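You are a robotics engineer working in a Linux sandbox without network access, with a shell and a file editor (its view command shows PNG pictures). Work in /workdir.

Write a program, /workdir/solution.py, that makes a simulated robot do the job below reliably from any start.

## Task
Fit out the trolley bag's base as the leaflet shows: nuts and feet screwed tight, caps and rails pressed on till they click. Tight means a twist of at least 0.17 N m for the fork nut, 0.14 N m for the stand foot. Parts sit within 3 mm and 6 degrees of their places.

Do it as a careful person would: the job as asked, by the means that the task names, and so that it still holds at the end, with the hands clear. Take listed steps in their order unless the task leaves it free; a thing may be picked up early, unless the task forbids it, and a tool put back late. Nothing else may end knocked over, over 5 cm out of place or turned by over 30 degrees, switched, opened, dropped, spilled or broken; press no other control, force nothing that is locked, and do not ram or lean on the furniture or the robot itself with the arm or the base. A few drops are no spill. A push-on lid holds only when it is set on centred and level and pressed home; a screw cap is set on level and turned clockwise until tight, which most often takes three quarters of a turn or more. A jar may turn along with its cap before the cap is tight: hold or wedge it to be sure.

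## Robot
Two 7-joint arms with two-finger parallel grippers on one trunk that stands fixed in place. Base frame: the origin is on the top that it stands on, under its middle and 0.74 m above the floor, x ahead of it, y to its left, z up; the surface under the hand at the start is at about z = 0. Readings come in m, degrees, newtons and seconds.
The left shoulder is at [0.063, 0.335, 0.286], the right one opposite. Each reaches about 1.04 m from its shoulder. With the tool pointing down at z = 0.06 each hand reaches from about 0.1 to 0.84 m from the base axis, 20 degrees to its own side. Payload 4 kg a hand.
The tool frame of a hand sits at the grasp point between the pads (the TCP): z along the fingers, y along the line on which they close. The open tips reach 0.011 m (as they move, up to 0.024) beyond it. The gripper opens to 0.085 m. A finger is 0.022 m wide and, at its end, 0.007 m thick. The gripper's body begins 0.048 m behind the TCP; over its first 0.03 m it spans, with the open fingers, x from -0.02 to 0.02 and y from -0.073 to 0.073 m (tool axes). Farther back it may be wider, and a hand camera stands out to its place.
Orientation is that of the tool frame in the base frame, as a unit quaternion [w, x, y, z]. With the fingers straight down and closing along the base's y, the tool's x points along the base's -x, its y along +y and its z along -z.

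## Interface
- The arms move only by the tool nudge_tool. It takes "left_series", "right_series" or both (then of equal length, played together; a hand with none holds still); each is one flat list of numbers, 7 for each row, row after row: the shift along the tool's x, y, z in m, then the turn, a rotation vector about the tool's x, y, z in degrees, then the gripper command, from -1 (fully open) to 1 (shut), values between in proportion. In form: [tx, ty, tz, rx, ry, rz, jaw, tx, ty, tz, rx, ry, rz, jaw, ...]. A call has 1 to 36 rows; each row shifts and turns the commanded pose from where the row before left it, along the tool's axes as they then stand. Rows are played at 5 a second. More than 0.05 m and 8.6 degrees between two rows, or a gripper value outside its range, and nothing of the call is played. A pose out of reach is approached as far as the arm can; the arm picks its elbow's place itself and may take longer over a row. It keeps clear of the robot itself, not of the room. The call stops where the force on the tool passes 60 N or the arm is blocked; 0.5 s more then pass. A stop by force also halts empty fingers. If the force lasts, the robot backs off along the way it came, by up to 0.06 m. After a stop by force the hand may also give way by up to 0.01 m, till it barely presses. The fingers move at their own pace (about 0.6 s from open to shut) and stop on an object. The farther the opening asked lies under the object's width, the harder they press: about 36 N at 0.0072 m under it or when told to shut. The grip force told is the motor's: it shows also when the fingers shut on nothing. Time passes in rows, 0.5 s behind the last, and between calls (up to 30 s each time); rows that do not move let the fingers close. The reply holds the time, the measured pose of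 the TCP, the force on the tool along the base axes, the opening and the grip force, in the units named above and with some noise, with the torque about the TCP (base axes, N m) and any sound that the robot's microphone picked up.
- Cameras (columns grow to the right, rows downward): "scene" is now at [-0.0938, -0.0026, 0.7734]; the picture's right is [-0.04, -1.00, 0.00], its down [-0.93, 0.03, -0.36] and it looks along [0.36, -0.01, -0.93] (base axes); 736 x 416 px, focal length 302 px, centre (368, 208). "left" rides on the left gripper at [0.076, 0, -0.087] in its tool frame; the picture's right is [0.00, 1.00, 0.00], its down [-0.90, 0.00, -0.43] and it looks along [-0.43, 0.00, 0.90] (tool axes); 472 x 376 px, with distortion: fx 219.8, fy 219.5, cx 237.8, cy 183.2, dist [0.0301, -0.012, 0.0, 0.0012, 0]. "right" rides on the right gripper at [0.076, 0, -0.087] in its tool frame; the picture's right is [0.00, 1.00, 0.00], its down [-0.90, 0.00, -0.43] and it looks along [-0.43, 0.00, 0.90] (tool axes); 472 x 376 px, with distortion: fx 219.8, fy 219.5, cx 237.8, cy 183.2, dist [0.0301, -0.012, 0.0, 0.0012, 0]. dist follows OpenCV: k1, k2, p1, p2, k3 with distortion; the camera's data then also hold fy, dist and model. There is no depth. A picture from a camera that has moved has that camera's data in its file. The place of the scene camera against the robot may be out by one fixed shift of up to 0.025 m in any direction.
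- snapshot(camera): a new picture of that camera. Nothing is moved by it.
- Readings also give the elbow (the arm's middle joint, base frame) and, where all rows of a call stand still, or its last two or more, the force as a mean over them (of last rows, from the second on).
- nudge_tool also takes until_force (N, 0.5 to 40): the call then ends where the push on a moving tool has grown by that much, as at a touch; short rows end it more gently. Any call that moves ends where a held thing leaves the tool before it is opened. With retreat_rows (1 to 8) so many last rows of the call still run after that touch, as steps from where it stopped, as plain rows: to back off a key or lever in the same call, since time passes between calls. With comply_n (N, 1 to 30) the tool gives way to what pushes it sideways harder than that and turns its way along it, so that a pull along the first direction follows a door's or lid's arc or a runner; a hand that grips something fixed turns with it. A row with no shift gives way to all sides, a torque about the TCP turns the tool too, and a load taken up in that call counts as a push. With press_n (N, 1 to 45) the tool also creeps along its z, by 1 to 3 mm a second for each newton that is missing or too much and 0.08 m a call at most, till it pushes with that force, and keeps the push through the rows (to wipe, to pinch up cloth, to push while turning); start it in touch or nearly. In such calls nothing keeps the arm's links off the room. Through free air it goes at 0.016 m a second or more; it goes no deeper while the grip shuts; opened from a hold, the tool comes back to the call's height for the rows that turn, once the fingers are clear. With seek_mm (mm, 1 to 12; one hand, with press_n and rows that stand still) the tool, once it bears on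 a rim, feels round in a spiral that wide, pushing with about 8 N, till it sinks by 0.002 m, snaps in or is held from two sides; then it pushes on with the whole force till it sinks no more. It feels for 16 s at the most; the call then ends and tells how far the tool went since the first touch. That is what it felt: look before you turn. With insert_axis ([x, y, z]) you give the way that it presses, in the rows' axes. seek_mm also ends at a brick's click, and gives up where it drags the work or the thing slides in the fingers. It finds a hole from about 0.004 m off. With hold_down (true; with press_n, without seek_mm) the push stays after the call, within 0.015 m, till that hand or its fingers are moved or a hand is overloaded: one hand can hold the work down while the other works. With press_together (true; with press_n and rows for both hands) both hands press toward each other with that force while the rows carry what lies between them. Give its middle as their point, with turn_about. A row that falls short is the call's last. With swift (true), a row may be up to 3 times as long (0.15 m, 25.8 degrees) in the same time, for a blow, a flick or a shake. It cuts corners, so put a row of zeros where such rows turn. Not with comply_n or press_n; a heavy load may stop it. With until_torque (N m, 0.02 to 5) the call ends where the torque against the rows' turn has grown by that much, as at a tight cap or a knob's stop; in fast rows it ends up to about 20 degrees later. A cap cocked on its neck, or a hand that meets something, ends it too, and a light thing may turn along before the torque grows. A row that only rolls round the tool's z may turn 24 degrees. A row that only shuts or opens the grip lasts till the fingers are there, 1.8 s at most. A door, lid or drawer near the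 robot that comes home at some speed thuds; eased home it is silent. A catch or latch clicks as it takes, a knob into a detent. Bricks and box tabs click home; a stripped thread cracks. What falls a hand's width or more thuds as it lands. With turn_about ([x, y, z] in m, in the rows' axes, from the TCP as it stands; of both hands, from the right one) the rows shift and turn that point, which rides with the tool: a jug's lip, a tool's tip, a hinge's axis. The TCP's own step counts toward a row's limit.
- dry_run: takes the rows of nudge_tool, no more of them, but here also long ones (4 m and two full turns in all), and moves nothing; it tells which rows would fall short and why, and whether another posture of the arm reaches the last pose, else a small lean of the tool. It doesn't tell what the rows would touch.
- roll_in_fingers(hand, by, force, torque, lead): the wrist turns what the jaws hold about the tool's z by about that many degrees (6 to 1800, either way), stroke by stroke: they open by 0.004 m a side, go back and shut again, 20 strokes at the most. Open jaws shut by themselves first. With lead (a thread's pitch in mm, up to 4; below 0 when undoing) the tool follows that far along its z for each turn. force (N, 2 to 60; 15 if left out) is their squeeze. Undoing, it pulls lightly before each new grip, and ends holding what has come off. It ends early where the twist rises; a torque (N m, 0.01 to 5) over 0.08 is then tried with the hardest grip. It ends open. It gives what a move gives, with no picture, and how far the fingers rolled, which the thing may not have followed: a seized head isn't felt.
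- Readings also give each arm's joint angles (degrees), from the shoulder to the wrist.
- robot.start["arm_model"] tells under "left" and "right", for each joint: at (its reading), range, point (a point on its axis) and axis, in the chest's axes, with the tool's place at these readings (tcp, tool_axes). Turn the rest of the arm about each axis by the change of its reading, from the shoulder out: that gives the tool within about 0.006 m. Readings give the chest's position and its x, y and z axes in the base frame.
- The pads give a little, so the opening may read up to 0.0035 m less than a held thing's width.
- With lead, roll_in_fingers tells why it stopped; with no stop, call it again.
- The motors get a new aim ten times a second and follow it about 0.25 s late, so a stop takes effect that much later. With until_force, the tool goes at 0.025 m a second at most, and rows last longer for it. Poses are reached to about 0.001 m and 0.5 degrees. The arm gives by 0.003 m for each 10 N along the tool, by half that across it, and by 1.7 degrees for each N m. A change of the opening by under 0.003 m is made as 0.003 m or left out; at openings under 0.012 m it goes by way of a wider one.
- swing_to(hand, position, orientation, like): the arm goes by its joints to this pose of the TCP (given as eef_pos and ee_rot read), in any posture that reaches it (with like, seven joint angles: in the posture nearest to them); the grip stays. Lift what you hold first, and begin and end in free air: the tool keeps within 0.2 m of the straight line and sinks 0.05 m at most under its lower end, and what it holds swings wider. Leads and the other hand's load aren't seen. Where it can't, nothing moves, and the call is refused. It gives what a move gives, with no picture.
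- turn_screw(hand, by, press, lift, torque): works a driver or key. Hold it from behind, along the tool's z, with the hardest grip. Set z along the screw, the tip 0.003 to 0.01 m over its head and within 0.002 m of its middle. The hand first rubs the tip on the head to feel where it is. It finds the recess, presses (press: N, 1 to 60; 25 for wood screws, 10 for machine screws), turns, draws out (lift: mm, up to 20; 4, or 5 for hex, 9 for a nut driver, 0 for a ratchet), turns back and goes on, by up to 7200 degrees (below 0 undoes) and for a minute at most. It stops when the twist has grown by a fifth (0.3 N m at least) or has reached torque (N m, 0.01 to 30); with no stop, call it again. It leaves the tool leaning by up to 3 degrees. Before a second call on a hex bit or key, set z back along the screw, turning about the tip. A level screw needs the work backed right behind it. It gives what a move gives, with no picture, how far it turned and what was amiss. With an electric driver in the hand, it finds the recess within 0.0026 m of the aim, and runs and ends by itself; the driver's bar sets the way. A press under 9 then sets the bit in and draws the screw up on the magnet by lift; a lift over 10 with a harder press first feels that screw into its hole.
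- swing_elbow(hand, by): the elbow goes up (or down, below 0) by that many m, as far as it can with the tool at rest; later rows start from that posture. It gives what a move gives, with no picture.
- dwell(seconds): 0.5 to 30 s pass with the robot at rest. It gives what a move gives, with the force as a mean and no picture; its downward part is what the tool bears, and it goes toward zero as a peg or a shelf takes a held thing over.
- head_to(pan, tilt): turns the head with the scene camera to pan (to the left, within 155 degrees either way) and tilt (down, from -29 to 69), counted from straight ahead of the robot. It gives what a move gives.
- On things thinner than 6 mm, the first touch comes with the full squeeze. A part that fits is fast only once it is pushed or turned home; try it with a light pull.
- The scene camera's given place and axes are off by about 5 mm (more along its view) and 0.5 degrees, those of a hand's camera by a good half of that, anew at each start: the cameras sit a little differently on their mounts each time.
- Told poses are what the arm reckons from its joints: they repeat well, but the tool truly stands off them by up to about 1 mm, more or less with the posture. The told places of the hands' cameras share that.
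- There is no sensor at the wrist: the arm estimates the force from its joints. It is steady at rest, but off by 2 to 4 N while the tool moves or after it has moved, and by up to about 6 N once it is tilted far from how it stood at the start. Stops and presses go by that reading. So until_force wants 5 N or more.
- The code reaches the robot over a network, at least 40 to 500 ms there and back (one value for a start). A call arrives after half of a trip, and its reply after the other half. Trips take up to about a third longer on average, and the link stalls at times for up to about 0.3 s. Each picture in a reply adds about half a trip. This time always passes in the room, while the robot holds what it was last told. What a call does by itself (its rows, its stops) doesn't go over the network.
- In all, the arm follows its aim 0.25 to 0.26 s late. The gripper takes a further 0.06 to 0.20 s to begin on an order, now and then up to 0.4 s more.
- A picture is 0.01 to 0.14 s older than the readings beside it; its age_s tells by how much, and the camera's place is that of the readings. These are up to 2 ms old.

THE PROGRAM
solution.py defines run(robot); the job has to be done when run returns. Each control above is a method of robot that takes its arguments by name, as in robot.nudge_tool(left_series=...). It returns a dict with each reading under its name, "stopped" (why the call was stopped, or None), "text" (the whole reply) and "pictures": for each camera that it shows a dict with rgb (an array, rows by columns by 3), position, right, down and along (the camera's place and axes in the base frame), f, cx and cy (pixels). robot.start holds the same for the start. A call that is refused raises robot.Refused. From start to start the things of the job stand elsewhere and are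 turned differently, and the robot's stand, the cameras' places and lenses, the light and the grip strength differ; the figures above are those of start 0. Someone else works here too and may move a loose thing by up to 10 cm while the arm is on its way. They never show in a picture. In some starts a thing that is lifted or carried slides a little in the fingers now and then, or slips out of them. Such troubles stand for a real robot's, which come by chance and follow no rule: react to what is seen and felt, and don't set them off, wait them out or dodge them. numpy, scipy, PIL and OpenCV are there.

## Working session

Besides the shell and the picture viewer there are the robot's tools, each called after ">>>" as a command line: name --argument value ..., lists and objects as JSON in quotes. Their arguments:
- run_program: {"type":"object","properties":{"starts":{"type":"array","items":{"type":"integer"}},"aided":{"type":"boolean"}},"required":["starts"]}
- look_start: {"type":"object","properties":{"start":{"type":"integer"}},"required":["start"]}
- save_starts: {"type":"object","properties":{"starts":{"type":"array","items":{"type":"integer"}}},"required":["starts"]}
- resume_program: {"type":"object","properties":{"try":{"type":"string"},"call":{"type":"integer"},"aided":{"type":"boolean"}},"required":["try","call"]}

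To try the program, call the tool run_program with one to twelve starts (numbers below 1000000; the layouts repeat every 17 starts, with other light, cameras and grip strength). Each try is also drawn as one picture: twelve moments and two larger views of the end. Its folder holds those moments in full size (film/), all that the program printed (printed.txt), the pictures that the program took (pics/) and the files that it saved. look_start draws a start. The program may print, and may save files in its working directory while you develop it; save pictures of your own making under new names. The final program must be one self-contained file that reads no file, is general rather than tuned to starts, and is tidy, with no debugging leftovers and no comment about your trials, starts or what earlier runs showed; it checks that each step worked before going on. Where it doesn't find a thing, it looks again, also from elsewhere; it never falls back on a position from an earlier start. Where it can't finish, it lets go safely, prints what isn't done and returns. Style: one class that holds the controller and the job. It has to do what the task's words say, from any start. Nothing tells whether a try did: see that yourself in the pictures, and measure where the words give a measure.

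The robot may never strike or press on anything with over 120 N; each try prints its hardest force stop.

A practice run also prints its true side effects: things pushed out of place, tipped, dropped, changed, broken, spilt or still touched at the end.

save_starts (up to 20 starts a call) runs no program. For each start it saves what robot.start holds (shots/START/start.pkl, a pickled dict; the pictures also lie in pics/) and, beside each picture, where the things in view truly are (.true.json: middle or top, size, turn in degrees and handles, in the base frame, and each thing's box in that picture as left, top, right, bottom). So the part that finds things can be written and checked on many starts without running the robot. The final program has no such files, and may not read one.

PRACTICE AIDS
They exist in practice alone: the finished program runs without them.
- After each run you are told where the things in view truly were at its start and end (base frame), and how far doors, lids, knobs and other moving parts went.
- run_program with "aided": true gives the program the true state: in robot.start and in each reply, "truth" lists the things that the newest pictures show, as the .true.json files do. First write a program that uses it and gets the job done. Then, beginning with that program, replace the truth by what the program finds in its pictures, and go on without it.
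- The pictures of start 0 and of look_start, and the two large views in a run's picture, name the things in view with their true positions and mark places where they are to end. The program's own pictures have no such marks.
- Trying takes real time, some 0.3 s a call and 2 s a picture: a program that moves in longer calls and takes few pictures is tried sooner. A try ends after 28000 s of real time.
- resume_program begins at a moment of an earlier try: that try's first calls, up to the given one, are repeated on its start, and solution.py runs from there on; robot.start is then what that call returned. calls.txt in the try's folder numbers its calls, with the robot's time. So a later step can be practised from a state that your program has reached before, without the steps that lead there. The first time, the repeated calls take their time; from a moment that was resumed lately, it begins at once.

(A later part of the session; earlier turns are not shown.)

```bash
cd /workdir; cat dev/camlist.py dev/crops.py; sed -n 1,12p runs/033_start225/calls.txt | cut -c1-220; ls runs/033_start225 runs/033_start225/pics | head -30; cat runs/033_start225/printed.txt | head -5
```

```text
import sys, glob, json, numpy as np
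run = sys.argv[1]; a, b = map(int, sys.argv[2:4])
calls = [l.split() for l in open(f'runs/{run}/calls.txt')]; snaps = [c for c in calls if c[3] == 'snapshot']
fs = [f for f in sorted(glob.glob(f'runs/{run}/pics/*.json'), key=lambda f: int(f.split('/')[-1].split('_')[0])) if not f.split('/')[-1].startswith('000')]
for f, s in zip(fs, snaps):
    if a <= int(s[0]) <= b:
        c = json.load(open(f)); R = np.array([c['right'], c['down'], c['along']]).T
        C = np.array([[0, 1, 0], [-0.9028, 0, -0.4301], [-0.4301, 0, 0.9028]]).T; T = R @ C.T
        print(s[0], s[1], f.split('/')[-1][:-5], ((np.array(c['position']) - T @ (0.0763, 0, -0.0866)) * 1000).round().astype(int), 'lean', round(np.degrees(np.arccos(np.clip(-T[2, 2], -1, 1)))), 'yaw', round(np.degrees(np.arctan2(T[1, 1], T[0, 1]))))
"""crops.py RUN x y z from to [half]: crops round a point from that try's pictures"""
import sys, glob, json, re
import numpy as np, cv2
run = sys.argv[1]; p = np.array(sys.argv[2:5], float); a, b = map(int, sys.argv[5:7]); half = float(sys.argv[7]) if len(sys.argv) > 7 else 0.05
tiles = []
for f in sorted(glob.glob(f'runs/{run}/pics/*.json'), key=lambda f: int(f.split('/')[-1].split('_')[0])):
    n = int(f.split('/')[-1].split('_')[0])
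    if not a <= n <= b: continue
    c = json.load(open(f)); l = np.array([c['right'], c['down'], c['along']]) @ (p - c['position'])
    if l[2] < 0.03: continue
    u, v = l[:2] / l[2] * c['f'] + (c['cx'], c['cy'])
    im = cv2.imread(f[:-5] + '.png')
    if not (0 <= u < im.shape[1] and 0 <= v < im.shape[0]): continue
    r = half / l[2] * c['f']; s = 90 / r
    t = cv2.warpAffine(im, np.array([[s, 0, 90 - s * u], [0, s, 90 - s * v]]), (180, 180), flags=cv2.INTER_CUBIC)
    cv2.putText(t, f.split('/')[-1][:-5] + f' {l[2]:.2f}', (2, 12), 0, 0.42, (255, 255, 0), 1); tiles.append(t)
print(len(tiles)); tiles = tiles[:48]
while len(tiles) % 8: tiles.append(0 * tiles[0])
cv2.imwrite('v/a.png', np.vstack([np.hstack(tiles[i:i + 8]) for i in range(0, len(tiles), 8)]))
1 5.1 s swing_to
2 16.2 s swing_to
3 16.4 s snapshot
4 16.6 s snapshot
5 21.4 s swing_to
6 21.6 s snapshot
7 23.9 s swing_to
8 24.0 s snapshot
9 33.1 s swing_to
10 33.3 s snapshot
11 37.4 s swing_to
12 37.5 s snapshot
runs/033_start225:
calls.txt
film
film.png
pics
printed.txt
solution.py

runs/033_start225/pics:
000_left.json
000_left.png
000_right.json
000_right.png
000_scene.json
000_scene.png
005_scene.json
005_scene.png
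006_scene.json
006_scene.png
008_left.json
008_left.png
011_left.json
011_left.png
014_left.json
014_left.png
016_left.json
016_left.png
019_left.json
019_left.png
024_right.json
Setback at the fork nut: no fork nut is to be found.
Setback at the fork nut: no fork nut is to be found.
Setback at the fork nut: no fork nut is to be found.
Setback at the fork nut: no fork nut is to be found.
Setback at the fork nut: no fork nut is to be found.
```

View /workdir/runs/033_start225/film.png

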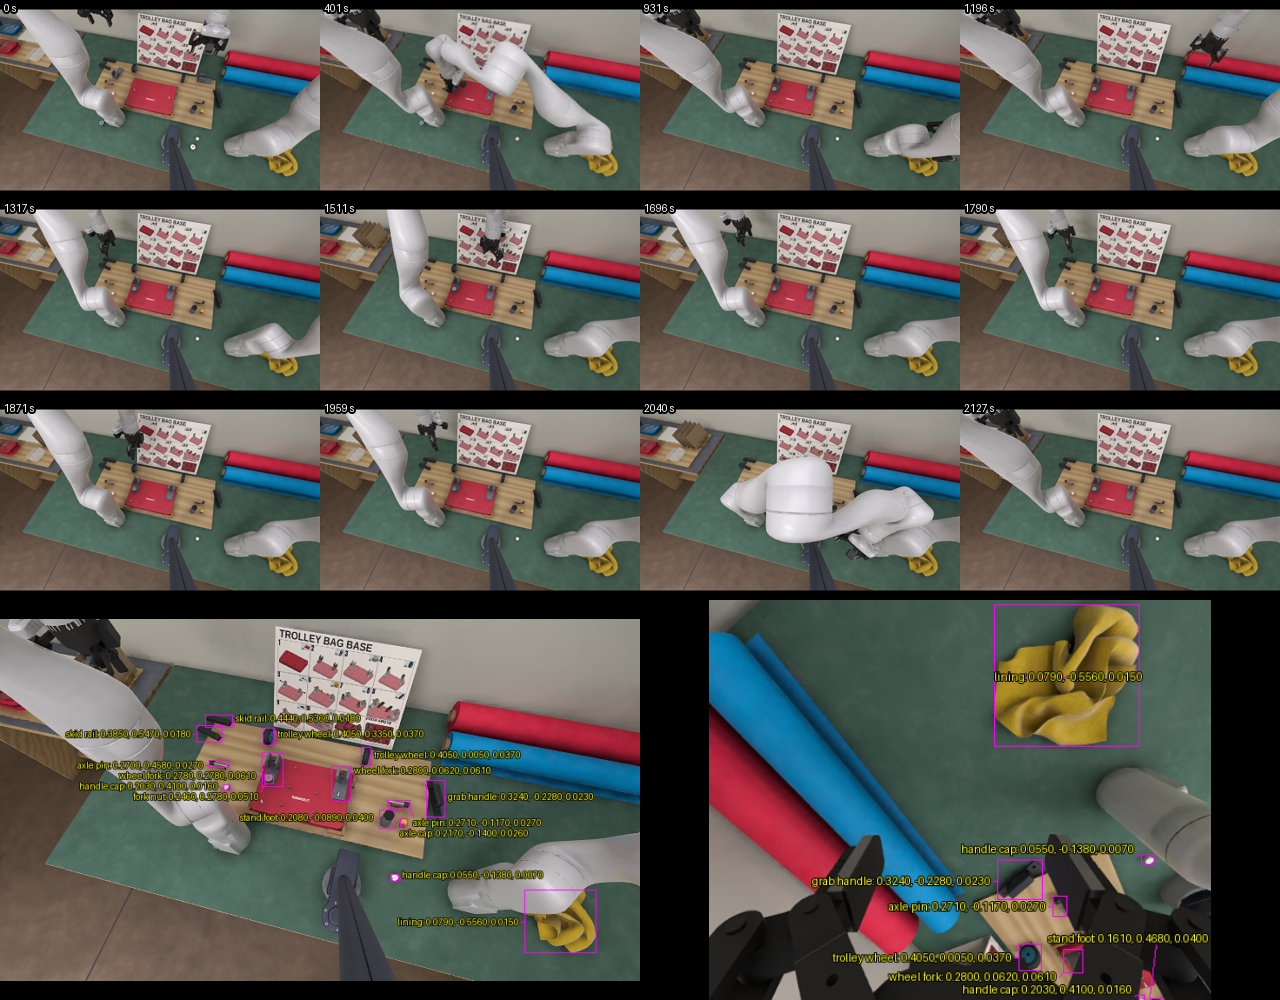

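```bash
cd /workdir; python3 dev/camlist.py 033_start225 0 330 | awk '{printf "%s; ", $0} END{print ""}' | cut -c1-6000; python3 dev/crops.py 033_start225 0.012 0.405 0.008 0 900 0.06
```

```text
3 16.4 005_scene [-73  22 663] lean 50 yaw -76; 4 16.6 006_scene [-73  22 663] lean 50 yaw -76; 6 21.6 008_left [251 116 187] lean 0 yaw -10; 8 24.0 011_left [180 133 171] lean 15 yaw -70; 10 33.3 014_left [263 180 193] lean 10 yaw 170; 12 37.5 016_left [293 443 240] lean 10 yaw -60; 14 40.2 019_left [151 386 247] lean 20 yaw -60; 18 52.0 024_right [210 204 188] lean 0 yaw -140; 20 56.6 027_right [176 115 172] lean 15 yaw -50; 22 63.2 030_right [253 154 194] lean 10 yaw 40; 24 67.4 032_right [ 276 -189  241] lean 10 yaw -60; 26 70.5 035_right [  91 -108  241] lean 10 yaw 0; 30 89.6 040_right [ 388 -113  145] lean 0 yaw 0; 33 93.2 044_right [ 438 -112  114] lean 0 yaw 0; 41 111.9 055_right [302 227 176] lean 0 yaw -90; 44 117.2 059_right [302 278 115] lean 1 yaw -90; 49 123.9 065_right [301 278 142] lean 0 yaw -90; 56 140.7 074_left [340 490 144] lean 1 yaw -98; 59 145.3 077_left [334 440 106] lean 1 yaw -98; 67 167.1 087_left [300 113 167] lean 1 yaw 90; 70 172.2 090_left [301  62 105] lean 1 yaw 90; 75 178.9 096_left [300  62 134] lean 1 yaw 90; 81 194.4 103_left [  41 -156  145] lean 1 yaw 136; 84 199.3 107_left [   5 -121   81] lean 0 yaw 136; 92 212.4 116_left [ 330 -180  152] lean 0 yaw -180; 104 237.9 130_right [ 288 -206  147] lean 0 yaw -150; 107 242.8 133_right [ 332 -181   92] lean 0 yaw -150; 115 259.0 142_right [282 242 154] lean 0 yaw -45; 118 263.9 146_right [246 278  92] lean 0 yaw -45; 126 460.9 157_right [247 278 126] lean 1 yaw -38; 133 477.2 164_left [ 39 485 159] lean 34 yaw 61; 136 483.2 168_left [ 18 448  79] lean 34 yaw 61; 144 496.8 176_left [  7 441 156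] lean 32 yaw 86; 145 497.6 177_scene [-73  22 663] lean 50 yaw -76; 150 508.2 182_right [ 494 -262  181] lean 0 yaw 150; 154 515.9 186_left [469 491 129] lean 0 yaw 30; 158 519.7 190_left [410 503 128] lean 0 yaw 30; 159 520.9 191_scene [-73  22 663] lean 50 yaw -76; 165 531.5 197_left [ 300 -187  119] lean 0 yaw -150; 171 544.6 203_left [ 113 -151  147] lean 28 yaw 90; 172 545.1 204_scene [-73  22 663] lean 50 yaw -76; 177 557.1 209_left [150 524 189] lean 0 yaw -180; 181 580.7 214_left [  9 456 145] lean 53 yaw -135; 184 586.5 217_left [-28 420  55] lean 53 yaw -135; 185 587.8 218_scene [-73  22 663] lean 50 yaw -76; 191 600.4 224_left [469 283 180] lean 1 yaw -180; 197 613.7 230_left [ 471 -280  155] lean 20 yaw -180; 200 617.9 233_left [470  64 181] lean 0 yaw 180; 205 640.2 239_left [ 29 458 150] lean 30 yaw 30; 215 660.0 249_left [ -6 419 150] lean 30 yaw 30; 216 660.5 250_scene [-73  22 663] lean 50 yaw -76; 219 671.2 253_left [-27 539 181] lean 0 yaw 90; 221 675.8 255_left [469 496 180] lean 0 yaw 0; 222 676.6 256_scene [-73  22 663] lean 50 yaw -76; 227 687.5 261_left [ 449 -242  181] lean 0 yaw -150; 228 688.5 262_scene [-73  22 663] lean 50 yaw -76; 232 695.0 266_left [469 164 181] lean 0 yaw 180; 235 700.7 269_left [ 177 -391  156] lean 20 yaw 120; 242 711.0 276_left [447 398 180] lean 0 yaw -150; 243 711.8 277_scene [-73  22 663] lean 50 yaw -76; 245 714.7 279_left [431 562 180] lean 0 yaw -120; 247 718.1 281_left [191 521 190] lean 0 yaw -120; 252 726.8 286_left [ 368 -198  181] lean 1 yaw 120; 256 732.5 290_left [469 304 180] lean 0 yaw -180; 257 733.2 291_scene [-73  22 663] lean 50 yaw -76; 259 736.5 293_left [470  43 180] lean 0 yaw 180; 261 740.7 295_left [ 449 -242  180] lean 0 yaw -150; 262 741.4 296_scene [-73  22 663] lean 50 yaw -76; 264 745.8 298_left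 [ -35 -112  175] lean 35 yaw -120; 267 749.4 301_left [ 273 -229  133] lean 0 yaw -90; 268 750.5 302_scene [-73  22 663] lean 50 yaw -76; 272 758.1 306_left [291 442 189] lean 0 yaw 30; 276 771.4 310_left [228 -82 189] lean 0 yaw -150; 277 771.8 311_scene [-73  22 663] lean 50 yaw -76; 279 774.3 313_left [ 329 -182  180] lean 0 yaw -150; 280 775.5 314_scene [-73  22 663] lean 50 yaw -76; 282 779.7 316_left [447 323 180] lean 0 yaw -30; 284 783.6 318_left [186 457 189] lean 0 yaw 60; 287 789.5 321_right [ 435 -298  181] lean 0 yaw -120; 293 808.4 327_left [ 129 -170  155] lean 21 yaw -48; 294 808.9 328_scene [-73  22 663] lean 50 yaw -76; 300 819.3 334_left [296 413 137] lean 0 yaw 30; 304 826.8 338_left [225 -92 138] lean 0 yaw -120; 307 833.6 341_left [431 523 180] lean 0 yaw 30; 308 834.0 342_scene [-73  22 663] lean 50 yaw -76; 313 845.2 347_left [ 421 -333  155] lean 20 yaw -150; 320 857.6 354_left [444 485 128] lean 0 yaw 0; 326 868.2 360_left [ 300 -187  118] lean 0 yaw -150; 329 872.0 363_left [432 -37 180] lean 0 yaw -120; 330 872.9 364_scene [-73  22 663] lean 50 yaw -76; 
130
```

View /workdir/v/a.png

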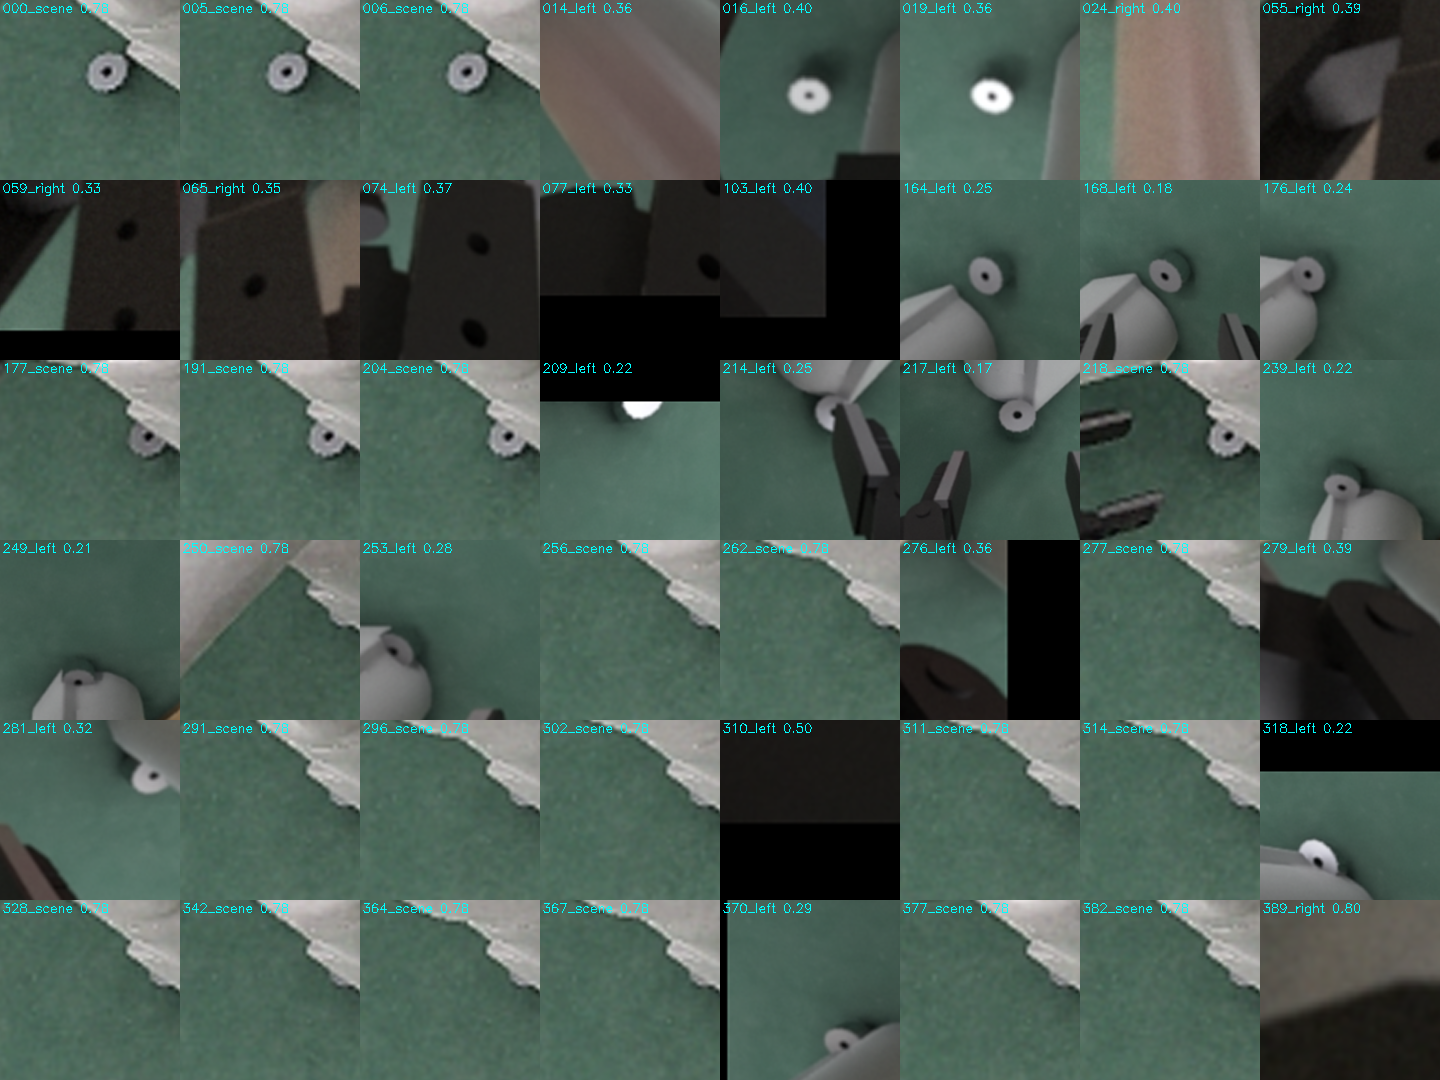

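```bash
cd /workdir; sed -n 127,146p runs/033_start225/calls.txt | tr '\n' ';'; python3 - <<'E'
import cv2, numpy as np
ims=[cv2.imread(f'runs/033_start225/pics/{n}_left.png') for n in ('164','168','176','214','217','239')]
cv2.imwrite('v/a.png',np.vstack([np.hstack(ims[:3]),np.hstack(ims[3:])]))
E
cat src/g_job.py
```

```text
127 466.1 s nudge_tool;128 467.4 s nudge_tool;129 470.4 s swing_to;130 473.3 s swing_to;131 476.0 s swing_to;132 477.1 s nudge_tool;133 477.2 s snapshot;134 479.0 s nudge_tool;135 483.0 s nudge_tool;136 483.2 s snapshot;137 486.9 s nudge_tool;138 489.9 s nudge_tool;139 491.2 s nudge_tool;140 492.4 s nudge_tool;141 493.8 s nudge_tool;142 495.3 s nudge_tool;143 496.7 s nudge_tool;144 496.8 s snapshot;145 497.6 s snapshot;146 499.6 s nudge_tool;# ---------------------------------------------------------------- the controller and the job

OPEN = 0.085
TRAVEL_HEIGHT = 0.125  # above everything on the bench
APPROACH = 0.055  # the last stretch to a grasp, along the fingers
MAX_LEAN = 58
ROOMY = 0.024  # a gap to the robot or the furniture beyond which an arm isn't cramped
SHOVE = 0.04
TOUCH = 6  # newtons
TIGHT = {NUT: 0.25, FOOT: 0.2}  # newton metres
MAX_TRIES = 30
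MAX_BUMPS = 3
CAMERA = pose_of((0.0763, 0, -0.0866), np.array([[0, 1, 0], [-0.9028, 0, -0.4301], [-0.4301, 0, 0.9028]]).T)
MAST = [(np.array(a), np.array(b), radius) for a, b, radius in (
    ((0, 0, 0), (0, 0, 0.05), 0.055),
    ((0.045, 0, 0.125), (-0.08, 0, 0.1), 0.047),
    ((0, 0, 0.13), (-0.17, 0, 0.7), 0.04))]
# The foot of an arm or of the mast.
POST = make_shape([lathe([(46, 0), (46, 90)]), box(-52, 0, -32, 32, 0, 90)], spacing=10)
# Where to try round an aim that misses, and how far apart for the parts that go in level.
SPIRAL = np.array([(math.sin(2.4 * k), math.cos(2.4 * k)) for k in range(12)]) * np.arange(12)[:, None] ** 0.5 * MM
STRIDES = {PIN: (1.8, 0.5), AXLE_CAP: (0.3, 0.3)}
# A grid over the bench, for keeping track of where a part may still lie unseen.
CELLS = np.mgrid[-0.33:0.24:0.02, -0.61:0.62:0.02, 0:1].T[0]


class Stuck(Exception):
    """A step that didn't work."""


class Fitter:
    """Drives the robot through the job, and keeps what is known of the pan, the slots and the loose parts."""

    def __init__(self, robot):
        self.robot = robot
        self.state = dict(robot.start)
        self.arms = {hand: make_arm(robot.start["arm_model"][hand], robot.start["chest position"]) for hand in HANDS}
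        self.posts = [(POST, shift(*place[:2])) for place in (Z, *(arm.shoulder for arm in self.arms.values()))]
        self.jaws = dict.fromkeys(HANDS, OPEN)
        self.aims = {hand: self.tool(hand) for hand in HANDS}
        self.parked = set()
        self.resting = {hand: self.links(hand, self.ranked_postures(hand, self.park_pose(hand))[0][1])
                        for hand in HANDS}
        self.mounts = {camera: np.eye(4) for camera in (*HANDS, "scene")}
        self.offsets = {hand: (self.tool(hand) @ CAMERA)[:3, 3] - robot.start["pictures"][hand]["position"]
                        for hand in HANDS}
        self.pan = self.room = None
        self.slots = make_slots()
        self.parts = []
        self.unseen = np.ones(CELLS.shape[:2])
        self.held = None
        self.clicks = self.bumps = self.pan_losses = 0
        self.failures = []

    # ------------------------------------------------------------ talking to the robot

    def call(self, control, **arguments):
        """Works a control, keeps the readings, and minds clicks, hard stops and a part that slips away."""
        try:
            reply = getattr(self.robot, control)(**arguments)
        except self.robot.Refused as refusal:
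            raise Stuck(str(refusal)) from None
        self.state.update(reply)
        self.clicks += bool(re.search(r"heard:.*(snap|click)", reply["text"]))
        self.bumps += bool(re.search("passed its limit|was blocked", reply["stopped"] or ""))
        if self.held and self.width(self.held.hand) < max(0.002, self.held.width - 0.008):
            self.lose()
        return reply

    def lose(self):
        held, self.held = self.held, None
        self.aims[held.hand] = self.tool(held.hand)
        self.suspect(self.tool(held.hand)[:3, 3])
        raise Stuck(f"the {held.kind.name} slipped out of the fingers")

    def tool(self, hand):
        axes = Rotation.from_quat(np.roll(self.state[hand + "_ee_rot"], -1)).as_matrix()
        return pose_of(self.state[hand + "_eef_pos"], axes)

    def joints(self, hand):
        return np.array(self.state[hand + "_joint angles"])

    def width(self, hand):
        return self.state[hand + "_gripper_width"]

    def note_aim(self, hand, pose):
        """Notes where the arm is told to be. It lands a little off each time, so one reading only nudges that."""
        tool = self.tool(hand)
        distance, angle = apart(pose, tool)
        self.aims[hand] = twisted(pose, 0.15 * twist_between(pose, tool)) if distance < 3 * MM and angle < 2 else tool

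    def play(self, hand, rows, **options):
        """Plays rows of a shift, a turn and an opening."""
        self.parked.discard(hand)
        for first in range(0, len(rows), 36):
            batch = np.array(rows[first:first + 36], float)
            self.jaws[hand] = batch[-1, 6]
            batch[:, 6] = np.clip(1 - 2 * batch[:, 6] / OPEN, -1, 1)
            reply = self.call("nudge_tool", **{hand + "_series": batch.ravel().tolist()}, **options)
            if reply["stopped"]:
                break
        return reply

    def slide(self, hand, goal, step=0.025, opening=None, **options):
        """Moves in a straight line; returns why it stopped short, if it did."""
        start = self.aims[hand]
        change = inverse(start) @ goal
        spin = rotation_vector(change)
        count = max(1, math.ceil(max(np.linalg.norm(change[:3, 3]) / step, np.degrees(np.linalg.norm(spin)) / 8)))
        opening = self.jaws[hand] if opening is None else opening
        rows = [[*rotation(-spin * k / count) @ change[:3, 3] / count, *np.degrees(spin) / count, opening]
                for k in range(count)]
        stopped = self.play(hand, rows, **options)["stopped"]
        way = twist_between(start, goal)
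        got = twist_between(start, self.tool(hand))[:3] @ way[:3] / (way[:3] @ way[:3] + 1e-12)
        self.note_aim(hand, twisted(start, way * got) if stopped else goal)
        return stopped

    def feel(self, hand, goal, step=0.005):
        """Moves in a straight line till something is touched; returns how far short of the goal it ends."""
        way = unit(goal[:3, 3] - self.aims[hand][:3, 3])
        self.slide(hand, goal, step, until_force=TOUCH)
        return (goal[:3, 3] - self.tool(hand)[:3, 3]) @ way

    def reach_in(self, hand, goal, within=0.0015):
        """Feels its way to the pose; returns whether it got there."""
        return any(self.feel(hand, goal) < within for _ in range(2))

    def press(self, hand, force):
        """Pushes along the fingers with that force, with the grip shut."""
        self.play(hand, [[0] * 7] * 5, press_n=force)
        self.aims[hand] = self.aims[hand] @ shift(z=(inverse(self.aims[hand]) @ self.tool(hand))[2, 3])

    def grip(self, hand, opening):
        return self.play(hand, [[0] * 6 + [opening]])

    # ------------------------------------------------------------ what is in the way

    def things(self, but=None):
        """The shapes and poses of the loose and the mounted parts."""
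        return ([(part.kind.shape, part.pose) for part in self.parts if part is not but]
                + [(slot.kind.shape, self.pan @ slot.pose) for slot in self.slots if slot.filled and slot is not but])

    def obstacles(self, but=None):
        bench = () if self.pan is None else (TABLE, PAN, STUDS, BOARD, HOLDERS)
        return [(shape, self.pan) for shape in bench] + self.things(but)

    def links(self, hand, joints):
        """The arm as capsules from its foot to its finger tips."""
        tool, (shoulder, elbow, wrist) = forward(self.arms[hand], joints)
        return [(shoulder * (1, 1, 0), shoulder, 0.055), (shoulder, elbow, 0.062), (elbow, wrist, 0.05),
                (wrist, carry(tool, -0.15 * Z), 0.045), (carry(tool, (0.015, 0, -0.13)), carry(tool, -0.04 * Z), 0.085)]

    def has_room(self, points, obstacles, gap):
        """Whether the points keep that far from all the obstacles."""
        points = points[points[:, 2] < TRAVEL_HEIGHT + gap]
        if not len(points):
            return True
        low, high = points.min(0), points.max(0)
        for shape, pose in obstacles:
            middle = carry(pose, shape.middle)
            near = np.linalg.norm(middle - middle.clip(low, high)) < shape.radius + gap
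            if near and gap_to(shape, pose, points, gap) < gap:
                return False
        return True

    def hand_has_room(self, tool, opening, obstacles, gap, back=0.0):
        """Whether the hand keeps that gap at the pose, and on its way there from farther back."""
        model, way = hand_model(round(opening / MM)), np.arange(0, back + MM, APPROACH / 3)[:, None, None] * Z
        return all(self.has_room(carry(tool, (points - way).reshape(-1, 3)), obstacles, gap + spare)
                   for points, spare in ((model.fingers, 0), (model.body, 0.003)))

    def arm_gap(self, hand, joints, other_links, body):
        """How much nearer the arm and these points of its hand might come to the robot itself or the furniture."""
        def furniture(points, least):
            return 1 if self.room is None else gap_to(BACKDROP, self.room, points, least + ROOMY) - least

        own = self.links(hand, joints)
        gaps = [along_segment(a, b, body).min() - radius for a, b, radius in MAST + other_links + own[:2]]
        gaps.append(furniture(body, 0.004))
        for index, (start, end, thickness) in enumerate(own[1:4]):
            spine, others = np.linspace(start, end, 8), MAST + other_links + own[:1] * (index == 2)
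            gaps += [spine[:, 2].min() - thickness - (0.05 if index == 2 else 0.11), furniture(spine, 0.06)]
            gaps += [along_segment(a, b, spine).min() - radius - thickness for a, b, radius in others]
        return min(gaps)

    def ranked_postures(self, hand, tool, start=None):
        """(cost, joints) of the postures that reach the pose, easiest first; the way from `start` counts too."""
        arm, swivels = self.arms[hand], np.arange(-60.0, 61, 15)
        joints = postures(arm, tool, swivels)
        spare = np.minimum(joints - arm.limits[:, 0], arm.limits[:, 1] - joints)
        rolls = np.abs(joints[:, [2, 4]])
        cost = (np.resize(np.abs(swivels), len(joints)) / 15 + (rolls / 60 + np.maximum(0, rolls - 110) / 4).sum(1)
                + (np.maximum(0, (20, 20, 20, 8, 20, 15, 20) - spare) / 4).sum(1) + 5 * (joints[:, 5] < 10))
        if start is not None:
            cost += np.abs(joints - start).max(1, initial=0) / 40
        return [(cost[k], joints[k]) for k in np.argsort(cost) if spare[k].min() > 1.5]

    def posture(self, hand, tool, opening, start=None, within=360):
        """The easiest posture for the pose that keeps clear, or None."""
        model = hand_model(round(opening / MM))
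        body = carry(tool, np.vstack([model.body, model.fingers[::8]]))
        for cost, joints in self.ranked_postures(hand, tool, start)[:3]:
            if start is None or np.abs(joints - start).max() < within:
                gap = self.arm_gap(hand, joints, self.resting[other_hand(hand)], body)
                if gap > 0:
                    return Bag(cost=cost, joints=joints, cramped=12 * max(0, 1 - gap / ROOMY) ** 2)
        return None

    def outline(self, hand):
        """Points on the hand and what it holds, in the tool frame."""
        model = hand_model(round(self.width(hand) / MM))
        load = [carry(self.held.in_hand, self.held.kind.skin)] if self.held and self.held.hand == hand else []
        return np.vstack([model.body, model.fingers[::4], *load])

    # ------------------------------------------------------------ getting about

    def raised(self, hand, tool, height=TRAVEL_HEIGHT):
        """The pose raised till the hand and its load are above that height."""
        return moved(tool, Z * max(0, height - carry(tool, self.outline(hand))[:, 2].min()))

    def swing_is_clear(self, hand, start, end):
        """Whether the arm can turn its joints from start to end, where it may be as cramped as it is at either."""
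        points, other = self.outline(hand), other_hand(hand)
        other_links, obstacles = self.links(other, self.joints(other)), self.obstacles()

        def cloud(joints):
            return carry(forward(self.arms[hand], joints)[0], points)

        least = min(0.008, *(self.arm_gap(hand, joints, other_links, cloud(joints)) - 0.004 for joints in (start, end)))
        for joints in np.linspace(start, end, 2 + int(np.abs(end - start).max() / 5))[1:]:
            body = cloud(joints)
            if (body[:, 2].min() < 0.09 or not self.has_room(body, obstacles, 0.015)
                    or self.arm_gap(hand, joints, other_links, body) < least):
                return False
        return True

    def swings(self, hand, start, goal, like=None):
        """Yields the postures at the pose to which the way is clear, of those like the given one."""
        for _, joints in self.ranked_postures(hand, goal, start if like is None else like)[:5]:
            if (like is None or np.abs(joints - like).max() < 100) and self.swing_is_clear(hand, start, joints):
                yield joints

    def swing_leg(self, hand, goal, like):
        """Has the robot swing to the pose; returns whether it got there."""
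        self.parked.discard(hand)
        held = self.held
        try:
            self.call("swing_to", hand=hand, position=goal[:3, 3].tolist(), like=like.tolist(),
                      orientation=np.roll(Rotation.from_matrix(goal[:3, :3]).as_quat(), 1).tolist())
        except Stuck:
            if held is not self.held:
                raise
            return False
        self.note_aim(hand, goal)
        return self.is_at(hand, goal)

    def swing(self, hand, goal, like=None):
        """Swings to the pose if there is a clear way; returns whether it got there."""
        arm, start = self.arms[hand], self.joints(hand)
        for end in self.swings(hand, start, goal, like):
            legs = [(forward(arm, joints)[0], joints) for joints in stopovers(arm, start, end)] + [(goal, end)]
            if all(self.swing_leg(hand, *leg) for leg in legs):
                return True
            if np.abs(self.joints(hand) - start).max() > 2:
                break
        return False

    def is_at(self, hand, pose, within=0.004):
        return apart(self.tool(hand), pose)[0] < within

    def lift(self, hand, height=TRAVEL_HEIGHT):
        """Raises the hand, drawing it in if the arm is at full stretch, or back along the fingers if it is cramped."""
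        for _ in range(2):
            above = self.raised(hand, self.aims[hand], height)
            inward = unit((self.arms[hand].shoulder - above[:3, 3]) * (1, 1, 0))
            lifted = next((pose for pose in (moved(above, inward * way) for way in (0, 0.02, 0.05))
                           if self.ranked_postures(hand, pose)), None)
            if lifted is None or self.is_at(hand, above):
                return
            self.slide(hand, lifted)
            if not self.is_at(hand, lifted, 0.015):
                self.slide(hand, self.aims[hand] @ shift(z=-APPROACH))

    def travel(self, hand, goal, like=None, make_way=True):
        """Lifts the hand well clear, since a swing may sink, takes it over and lets it down to the pose."""
        if make_way:
            self.park(other_hand(hand))
        for height in TRAVEL_HEIGHT + np.array([0.03, 0.07, 0, 0.12]):
            self.lift(hand, height)
            if self.swing(hand, self.raised(hand, goal, height), like):
                break
        else:
            self.detour(hand, goal, like)
        if not self.is_at(hand, goal):
            self.slide(hand, goal)

    def detour(self, hand, goal, like):
        """Swings to above the pose by way of a stop in the open."""
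        ends = [self.raised(hand, goal, TRAVEL_HEIGHT + more) for more in (0, 0.05)]
        stops = [shift(x, SIDES[hand] * y, 0.3) @ pointing_down(yaw)
                 for x, y in ((0.42, 0.3), (0.35, 0.05), (0.4, -0.2)) for yaw in (180, 90, -90)]
        for stop in stops:
            onward = [(joints, end) for joints in itertools.islice(self.swings(hand, self.joints(hand), stop), 2)
                      for end in ends if next(self.swings(hand, joints, end, like), None) is not None]
            if onward and self.swing(hand, stop, onward[0][0]) and self.swing(hand, onward[0][1], like):
                return
        raise Stuck(f"the {hand} hand finds no clear way")

    def park_pose(self, hand):
        return shift(0.27, SIDES[hand] * 0.58, 0.33) @ pointing_down(SIDES[hand] * -60)

    def park(self, hand):
        if hand not in self.parked:
            self.travel(hand, self.park_pose(hand), make_way=False)
            self.parked.add(hand)
            self.resting[hand] = self.links(hand, self.joints(hand))
```

View /workdir/v/a.png

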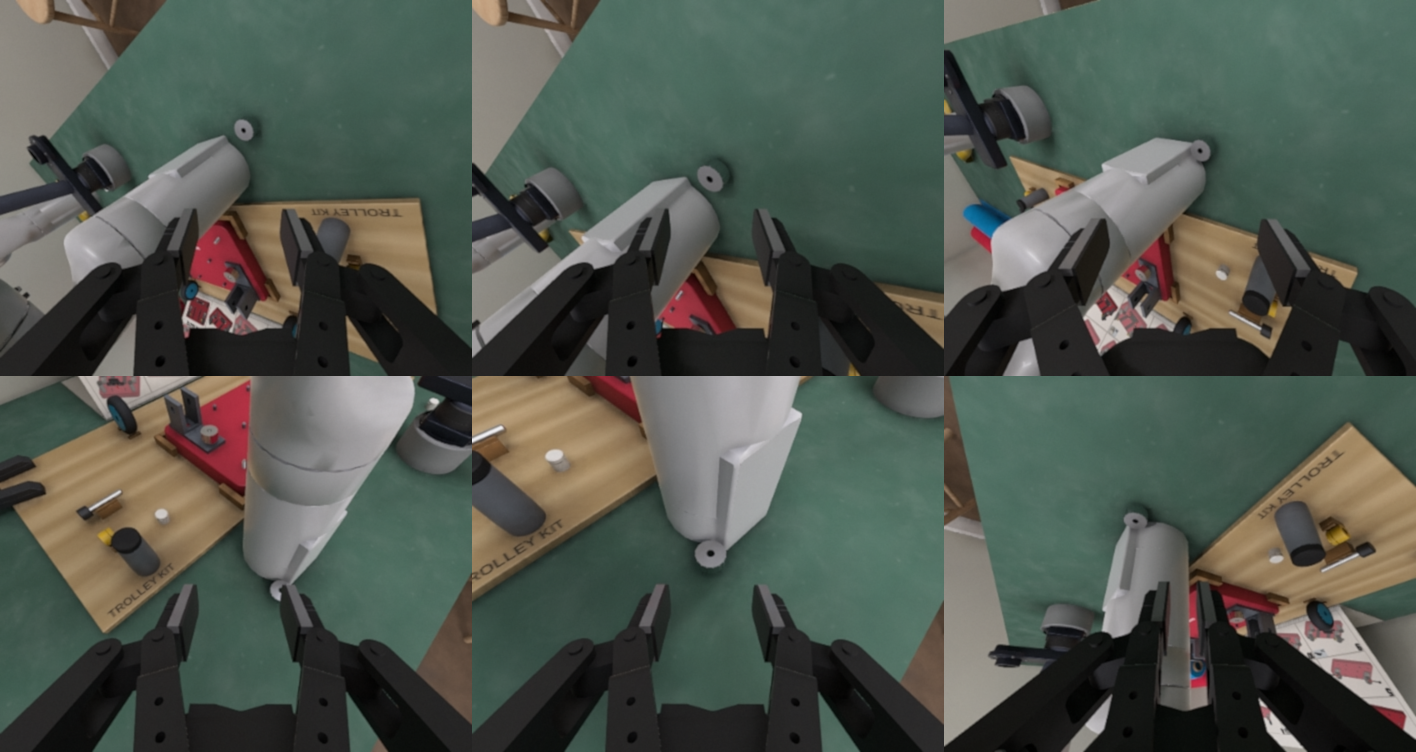

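```bash
cd /workdir; cat dev/replay.py | head -60; sed -n 1,62p src/h_see.py; sed -n '/^def resting_fits/,$p' src/f_find.py; cat mk.sh res.sh; ls src; cat runs/033_start225/pics/176_left.json | tr -d ' \n'
```

```text
"""exec this: f=replay(run, n) gives a Dbg at state n whose robot answers from the tape."""
import sys,pickle,glob,json,os
src=''.join(open(f).read() for f in sorted(glob.glob('/workdir/src/[a-y]_*.py')))+open('/workdir/dev/dbg.py').read()
exec(compile(src,'core','exec'))
from PIL import Image
def tape(run):
    f=open(f'/workdir/runs/{run}/tape.pkl','rb'); out=[]
    try:
        while True: out.append(pickle.load(f))
    except Exception: return out
class End(Exception): pass
class Tape:
    class Refused(Exception): pass
    def __init__(s,run,n,until=None):
        s.t=[e for e in tape(run) if e[0]>n or (e[0]==n and isinstance(e[3],str))]; s.until=until
        s.start={} if n else pickle.load(open(f'/workdir/runs/{run}/start.pkl','rb'))
    def __getattr__(s,name):
        def go(**k):
            if not s.t: raise End('tape ends')
            n,nm,kk,r=s.t.pop(0)
            if s.until and n>s.until: raise End(n)
            if nm!=name: raise End(f'diverged at {n}: {name} against {nm}')
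            if isinstance(r,str): raise s.Refused(r)
            return {**r,'pictures':{c:{**p,'rgb':cv2.imdecode(p['rgb'],-1)} for c,p in r['pictures'].items()}}
        return go
def replay(run,n,until=None,cls=None):
    return (cls or Dbg)(Tape(run,n,until),f'/workdir/runs/{run}/state_{n}.pkl' if n else None,quiet=True)
def states(run): return sorted(int(f.split('_')[-1][:-4]) for f in glob.glob(f'/workdir/runs/{run}/state_*.pkl'))
def view_at(f,run,n,look=True,T=None):
    """The picture of call n as f would take it, with the readings of that moment."""
    T=T or tape(run)
    for m,nm,k,r in T:
        if m<n and not isinstance(r,str): f.state.update(r)
        if m==n and not isinstance(r,str):
            old=f.robot; f.robot=Tape.__new__(Tape); f.robot.t=[(m,nm,k,r)]; f.robot.until=None; f.n=n-1
            v=(f.look if look else f.shoot)(k['camera']); f.robot=old; v.rgb=v.image.astype(np.uint8); return v
def overlay(v,items,scale=4,pad=12,size=None,gamma=0.7,others=(),frame=None):
    E=[seen_edges(s,p,v,others) for s,p in items]
    allp=np.vstack([project(v,carry(p,s.corners)) for s,p in (frame or items)])
    lo=np.maximum(allp.min(0)-pad,0).astype(int); hi=np.minimum(allp.max(0)+pad,v.image.shape[1::-1]).astype(int)
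    if size: scale=size/max(hi-lo)
    crop=(255*(v.image[lo[1]:hi[1],lo[0]:hi[0]]/255.)**gamma).astype(np.uint8)
    im=cv2.resize(crop,None,fx=scale,fy=scale,interpolation=cv2.INTER_CUBIC)
    for k,e in enumerate(E):
        for q,o in zip(e.pixels,e.outline):
            a=(q-lo+0.5)*scale-0.5
            cv2.circle(im,tuple(np.round(a).astype(int)),1,[(0,255,0),(0,255,255),(255,255,0),(255,0,255)][k%4],-1)
    return im
def tile(ims,cols,out='/workdir/v/a.png'):
    w=max(i.shape[1] for i in ims);h=max(i.shape[0] for i in ims)
    M=np.zeros((h*((len(ims)+cols-1)//cols),w*cols,3),np.uint8)
    for k,i in enumerate(ims): M[(k//cols)*h:(k//cols)*h+i.shape[0],(k%cols)*w:(k%cols)*w+i.shape[1]]=i
    Image.fromarray(M).save(out)
    # ------------------------------------------------------------ taking pictures

    def shoot(self, camera):
        """Takes a picture, and notes with it what of the robot may be in the way."""
        picture = self.call("snapshot", camera=camera)["pictures"][camera]
        position = picture["position"] + self.offsets.get(camera, 0 * Z)
        view = make_view({**picture, "position": position}, self.mounts[camera])
        view.tool = self.tool(camera) if camera in HANDS else None
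        view.solids = self.posts + [(hand_model(round(self.width(hand) / MM)).shape, self.tool(hand)) for hand in HANDS]
        if self.held:
            view.solids.append((self.held.kind.shape, self.tool(self.held.hand) @ self.held.in_hand))
        view.links = MAST + [link for hand in HANDS
                             for link in self.links(hand, self.joints(hand))[:4 if hand == camera else 5]]
        return view

    def look(self, camera):
        view = self.shoot(camera)
        read_colours(view, self.pan, self.room)
        return view

    def in_sight(self, hand, joints, target):
        """Whether the robot itself leaves the hand's camera a free line to the target."""
        line = np.linspace((forward(self.arms[hand], joints)[0] @ CAMERA)[:3, 3], target, 20)
        return all(along_segment(a, b, line).min() > radius - 0.005
                   for a, b, radius in MAST + self.resting[other_hand(hand)] + self.links(hand, joints)[:3])

    def look_at(self, hands, target, distance, options):
        """Looks at the target from the easiest of the options, (cost, yaw, pitch); returns the view, or None."""
        best, sight_line = None, CAMERA[:3, :3] @ unit((0, -0.33, 1))
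        for (cost, yaw, pitch), hand in itertools.product(sorted(options), hands):
            cost += 3 * (other_hand(hand) not in self.parked)
            tool = pose_of(target) @ pointing_down(yaw, pitch) @ pose_of(-distance * sight_line - CAMERA[:3, 3])
            if (best and cost > best[0]) or not self.hand_has_room(tool, OPEN, self.obstacles(), 0.03):
                continue
            reach = self.posture(hand, tool, OPEN, self.joints(hand))
            cost += reach.cost + reach.cramped if reach else np.inf
            if (cost < (best[0] if best else np.inf) and self.in_sight(hand, reach.joints, target)
                    and self.posture(hand, self.raised(hand, tool), OPEN, reach.joints, 60)):
                best = cost, hand, tool, reach.joints
        if not best:
            return None
        _, hand, tool, joints = best
        if self.jaws[hand] < OPEN:
            self.lift(hand)
            self.grip(hand, OPEN)
        try:
            self.travel(hand, tool, joints)
        except Stuck:
            return None
        return self.look(hand)

    def overlook(self, hand, pose, like):
        """Looks at where the hand is to go, from higher up and, if there is room, from the side."""
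        vantages = [self.raised(hand, pose @ shift(y=sideways)) for sideways in (0.05, -0.05)]
        vantages.sort(key=lambda vantage: apart(vantage, self.tool(hand))[0])
        roomy = [vantage for vantage in vantages
                 if (reach := self.posture(hand, vantage, OPEN, like, 70)) and reach.cramped < 2]
        self.travel(hand, roomy[0] if roomy else self.raised(hand, pose), like)
        return self.look(hand)

    def descend(self, hand, pose):
        """Moves over the pose and feels its way down to it."""
def resting_fits(views, place, pan, others, kinds, reach, former):
    """The fits of parts that may lie near the place on one of their rests, the former one among them."""
    ranked, rough = sorted(screen(views, place, kinds, reach), key=lambda entry: -entry[0]), []
    if former and former.rest is not None and former.kind in kinds:
        rough.append(examine(former.kind, former.pose, views, pan, others, former.rest, slack=0.005, rounds=1))
    for score, kind, rest, pose in ranked[:30]:
        if score > 0.55 * ranked[0][0] > 0:
            tips = (0, 5) if kind.shape.radius > 0.03 and straddles(pan, carry(pose, kind.skin)) else (0,)
            rough += [examine(kind, pose @ turn(np.cross(rest, X + Y + Z), tip), views, pan, others, rest,
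                              slack=kind.shape.radius / 6 + 0.002, rounds=1) for tip in tips]
    rough = best_first(rough)
    distinct = [fit for rank, fit in enumerate(rough) if not any(same_lie(fit, better) for better in rough[:rank])]
    fits = [examine(fit.kind, fit.pose, views, pan, others, fit.rest, slack=0.003) for fit in distinct[:8]]
    for fit in best_first(fits)[:2]:
        if fit.kind in LOOKALIKES:
            pose = turned_over(fit.kind, fit.pose, 180)
            rest = max(fit.kind.rests, key=lambda rest: -pose[2, :3] @ rest)
            fits.append(examine(fit.kind, pose, views, pan, others, rest, slack=0.003))
    for fit in fits:
        fit.score -= 0.04 * abs(fit.score) * (fit.rest @ fit.kind.rests[0] < 0.99)
    return fits


def identify(views, place, pan, others, kinds=KINDS, reach=0.036, former=None):
    """The fits of the parts that may lie near the place: on a rest, in a cradle, or propped up on something."""
    place = np.r_[place[:2], ground_under(pan, [place])]
    fits = resting_fits(views, place, pan, others, kinds, reach, former)
    for kind, pose in CRADLES:
        if kind in kinds and np.linalg.norm(carry(pan @ pose, kind.shape.middle)[:2] - place[:2]) < reach + 0.01:
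            fits.append(examine_cradle(kind, pose, views, pan, others))
            fits[-1].score *= 1.5
    props = [(HOLDERS, pan), (STUDS, pan), *others]
    for fit in best_first(fits)[:3]:
        points = carry(fit.pose, fit.kind.skin)
        propped = (straddles(pan, points, 0.004)
                   or any(gap_to(*prop, points, 0.004) < 0.004 for prop in props if prop[0] is not PAN)
                   or any(along_segment(a, b, points).min() < radius + 0.004 for a, b, radius in views[0].links))
        if propped and fit.share < 0.65 and fit.cradle is None:
            free = examine(fit.kind, fit.pose, views, pan, others, spreads=(5, 5, 4, 15, 15, 15), rounds=3)
            free.score -= 0.1 * abs(free.score) + 80
            points = carry(free.pose, free.kind.skin)
            if any(gap_to(*prop, points, 0.003) < 0.003 for prop in props + [(TABLE, pan), (BOARD, pan)]):
                fits.append(free)
    for fit in fits:
        if fit.cradle is None and fit.share < 0.7 and gap_to(HOLDERS, pan, carry(fit.pose, fit.kind.skin), MM) < -0.002:
            fit.score -= 0.4 * abs(fit.score)
    return fits


def visible(view, points, others):
    """Which of the points the view shows."""
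    pixels = project(view, points)
    seen = in_frame(view, pixels) & (sample(view.blind, pixels) == 0)
    for shape, pose in others:
        eye = carry(inverse(pose), view.pose[:3, 3])
        seen &= first_hit(shape, eye, carry(inverse(pose), points) - eye) > 0.995
    return seen


def blobs(view, pan):
    """The places where the view shows matter that no known part explains, the largest first."""
    mask = (view.matter * view.trust > 0.5).astype(np.uint8)
    mask = cv2.morphologyEx(mask, cv2.MORPH_OPEN, np.ones((3, 3), np.uint8))
    depth = cv2.distanceTransform(mask, cv2.DIST_L2, 3)
    count, labels = cv2.connectedComponents(mask)
    inland = ~widened(np.pad(view.blind[1:-1, 1:-1], 1, constant_values=1), 7)
    found = []
    for label in np.flatnonzero(np.bincount(labels[inland], minlength=count)[1:] >= 12) + 1:
        pixels = np.argwhere(labels == label)[:, ::-1]
        depths = depth[labels == label]
        core = pixels[depths.argmax()]
        level = ground_under(pan, on_level(view, core, PAN_TOP + 0.008))[0]
        if level < PAN_TOP:
            level = min(BOARD_TOP, ground_under(pan, on_level(view, core, BOARD_TOP + 0.01))[0])
        points = on_level(view, pixels, level + 0.012)
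        size = pixel_size(view, points[depths.argmax()])
        near = points[np.linalg.norm(points - points[depths.argmax()], axis=1) < 0.045]
        if depths.max() * size > 3 * MM and len(near) * size ** 2 > 90 * MM ** 2:
            found.append((len(near) * size ** 2, near.mean(0)))
    return [place for _, place in sorted(found, key=lambda entry: -entry[0])]


def righting(kind, rest, away):
    """How far the part may be tipped off this rest, onto its edge in that direction, and still surely fall back.

    Also how high its middle must rise for it to tumble off the rest in any way but by rolling.
    """
    corners = kind.shape.corners - kind.skin.mean(0)
    height, rolls = (corners @ rest).max(), kind.round and abs(rest[2]) < 0.9
    footprint = corners[corners @ rest > height - 0.6 * MM]
    axes = [Z] if rolls else [axis for axis in (X, Y, Z) if abs(axis @ rest) < 0.9]
    ways = [away] + [side * axis for axis in axes for side in (1, -1)]
    widths = (footprint @ unit(np.cross(np.cross(rest, ways), rest)).T).max(0)
    return max(0, math.degrees(math.atan2(widths[0], height)) - 7), math.hypot(widths[1:].min(), height)


#!/bin/sh
# mk.sh [eN]: the program alone, or with the debugging layer and an experiment behind it
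if [ -z "$1" ]; then cat src/[a-z]_*.py | grep -v '#D$' > solution.py; else cat src/[a-y]_*.py dev/armconst.py dev/dbg.py dev/$1.py > solution.py; fi
#!/bin/sh
# res.sh RUN N: a debug build that goes on from that run's state N
sed "s|f = Run(robot)|f = Run(robot, '/workdir/runs/$1/state_$2.pkl')|" dev/full.py > dev/res.py; ./mk.sh res
a_head.py
b_shape.py
c_vision.py
d_arm.py
e_kit.py
f_find.py
g_job.py
h_see.py
i_plan.py
j_fit.py
z_run.py
{"position":[-0.0745,0.4888,0.2217],"right":[0.066,0.8466,-0.5281],"down":[0.8689,0.2114,0.4475],"along":[0.4905,-0.4884,-0.7217],"f":219.8,"cx":237.8,"cy":183.2,"fy":219.5,"dist":[0.0301,-0.012,0.0,0.0012,0],"model":"radial","age_s":0.039}
```

```bash
cd /workdir; python3 dev/camlist.py 033_start229 380 520 | awk '{printf "%s; ", $0} END{print ""}' | cut -c1-4000; cat dev/debug*.py 2>/dev/null | head -90
```

```text
381 1068.5 421_right [269 204 177] lean 0 yaw -30; 384 1074.1 424_right [224 226 106] lean 1 yaw -30; 391 1197.3 432_right [223 227 149] lean 1 yaw -142; 392 1198.8 433_scene [-84  31 660] lean 48 yaw -68; 396 1204.6 437_right [155 339 175] lean 35 yaw -120; 401 1213.7 442_right [174 280 151] lean 30 yaw -90; 411 1231.8 452_right [161 309 151] lean 30 yaw -90; 418 1249.9 459_left [160 458 147] lean 34 yaw -75; 421 1255.0 462_left [173 411  74] lean 34 yaw -75; 426 1262.7 468_scene [-84  31 660] lean 48 yaw -68; 430 1267.5 472_left [175 420 174] lean 35 yaw -60; 432 1269.8 474_left [243 467 189] lean 0 yaw -60; 433 1270.3 475_scene [-84  31 660] lean 48 yaw -68; 435 1273.5 477_left [383 547 180] lean 0 yaw -60; 437 1276.9 479_left [499 247 181] lean 0 yaw -150; 438 1277.7 480_scene [-84  31 660] lean 48 yaw -68; 441 1284.0 483_left [ 471 -264  156] lean 20 yaw -150; 442 1285.0 484_scene [-84  31 660] lean 48 yaw -68; 445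 1289.5 487_left [483  52 181] lean 0 yaw -120; 448 1295.0 490_left [  36 -159  118] lean 0 yaw 180; 453 1304.9 495_left [277 486 120] lean 0 yaw 60; 457 1312.0 499_left [397 -41 135] lean 0 yaw 0; 458 1312.6 500_scene [-84  31 660] lean 48 yaw -68; 462 1316.5 504_left [394 -55 128] lean 0 yaw 0; 466 1320.4 508_left [394 -64 137] lean 0 yaw 0; 471 1332.4 513_right [  61 -453  175] lean 35 yaw -180; 474 1342.6 516_left [-71 384 175] lean 35 yaw 30; 475 1343.1 517_scene [-84  31 660] lean 48 yaw -68; 478 1351.1 520_left [521 412 181] lean 0 yaw -180; 479 1352.0 521_scene [-84  31 660] lean 48 yaw -68; 484 1364.8 526_left [ 471 -345  155] lean 20 yaw -150; 487 1371.0 529_left [341 273 218] lean 0 yaw -180; 489 1374.3 531_left [441 453 189] lean 0 yaw 180; 490 1375.5 532_scene [-84  31 660] lean 48 yaw -68; 495 1389.1 537_left [ 521 -232  156] lean 20 yaw -180; 498 1392.4 540_left [521 -47 181] lean 0 yaw -180; 500 1395.2 542_left [521 173 181] lean 0 yaw -180; 501 1396.0 543_scene [-84  31 660] lean 48 yaw -68; 503 1400.1 545_left [357 489 190] lean 0 yaw -90; 506 1403.5 548_left [178 481 137] lean 15 yaw -60; 507 1404.1 549_scene [-84  31 660] lean 48 yaw -68; 510 1408.8 552_left [483 311 180] lean 0 yaw -120; 512 1412.3 554_left [341  53 218] lean 1 yaw -180; 516 1427.4 558_left [  5 529 181] lean 0 yaw 90; 517 1427.7 559_scene [-84  31 660] lean 48 yaw -68; 520 1434.4 562_right [ 499 -392  182] lean 0 yaw -150; 
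```

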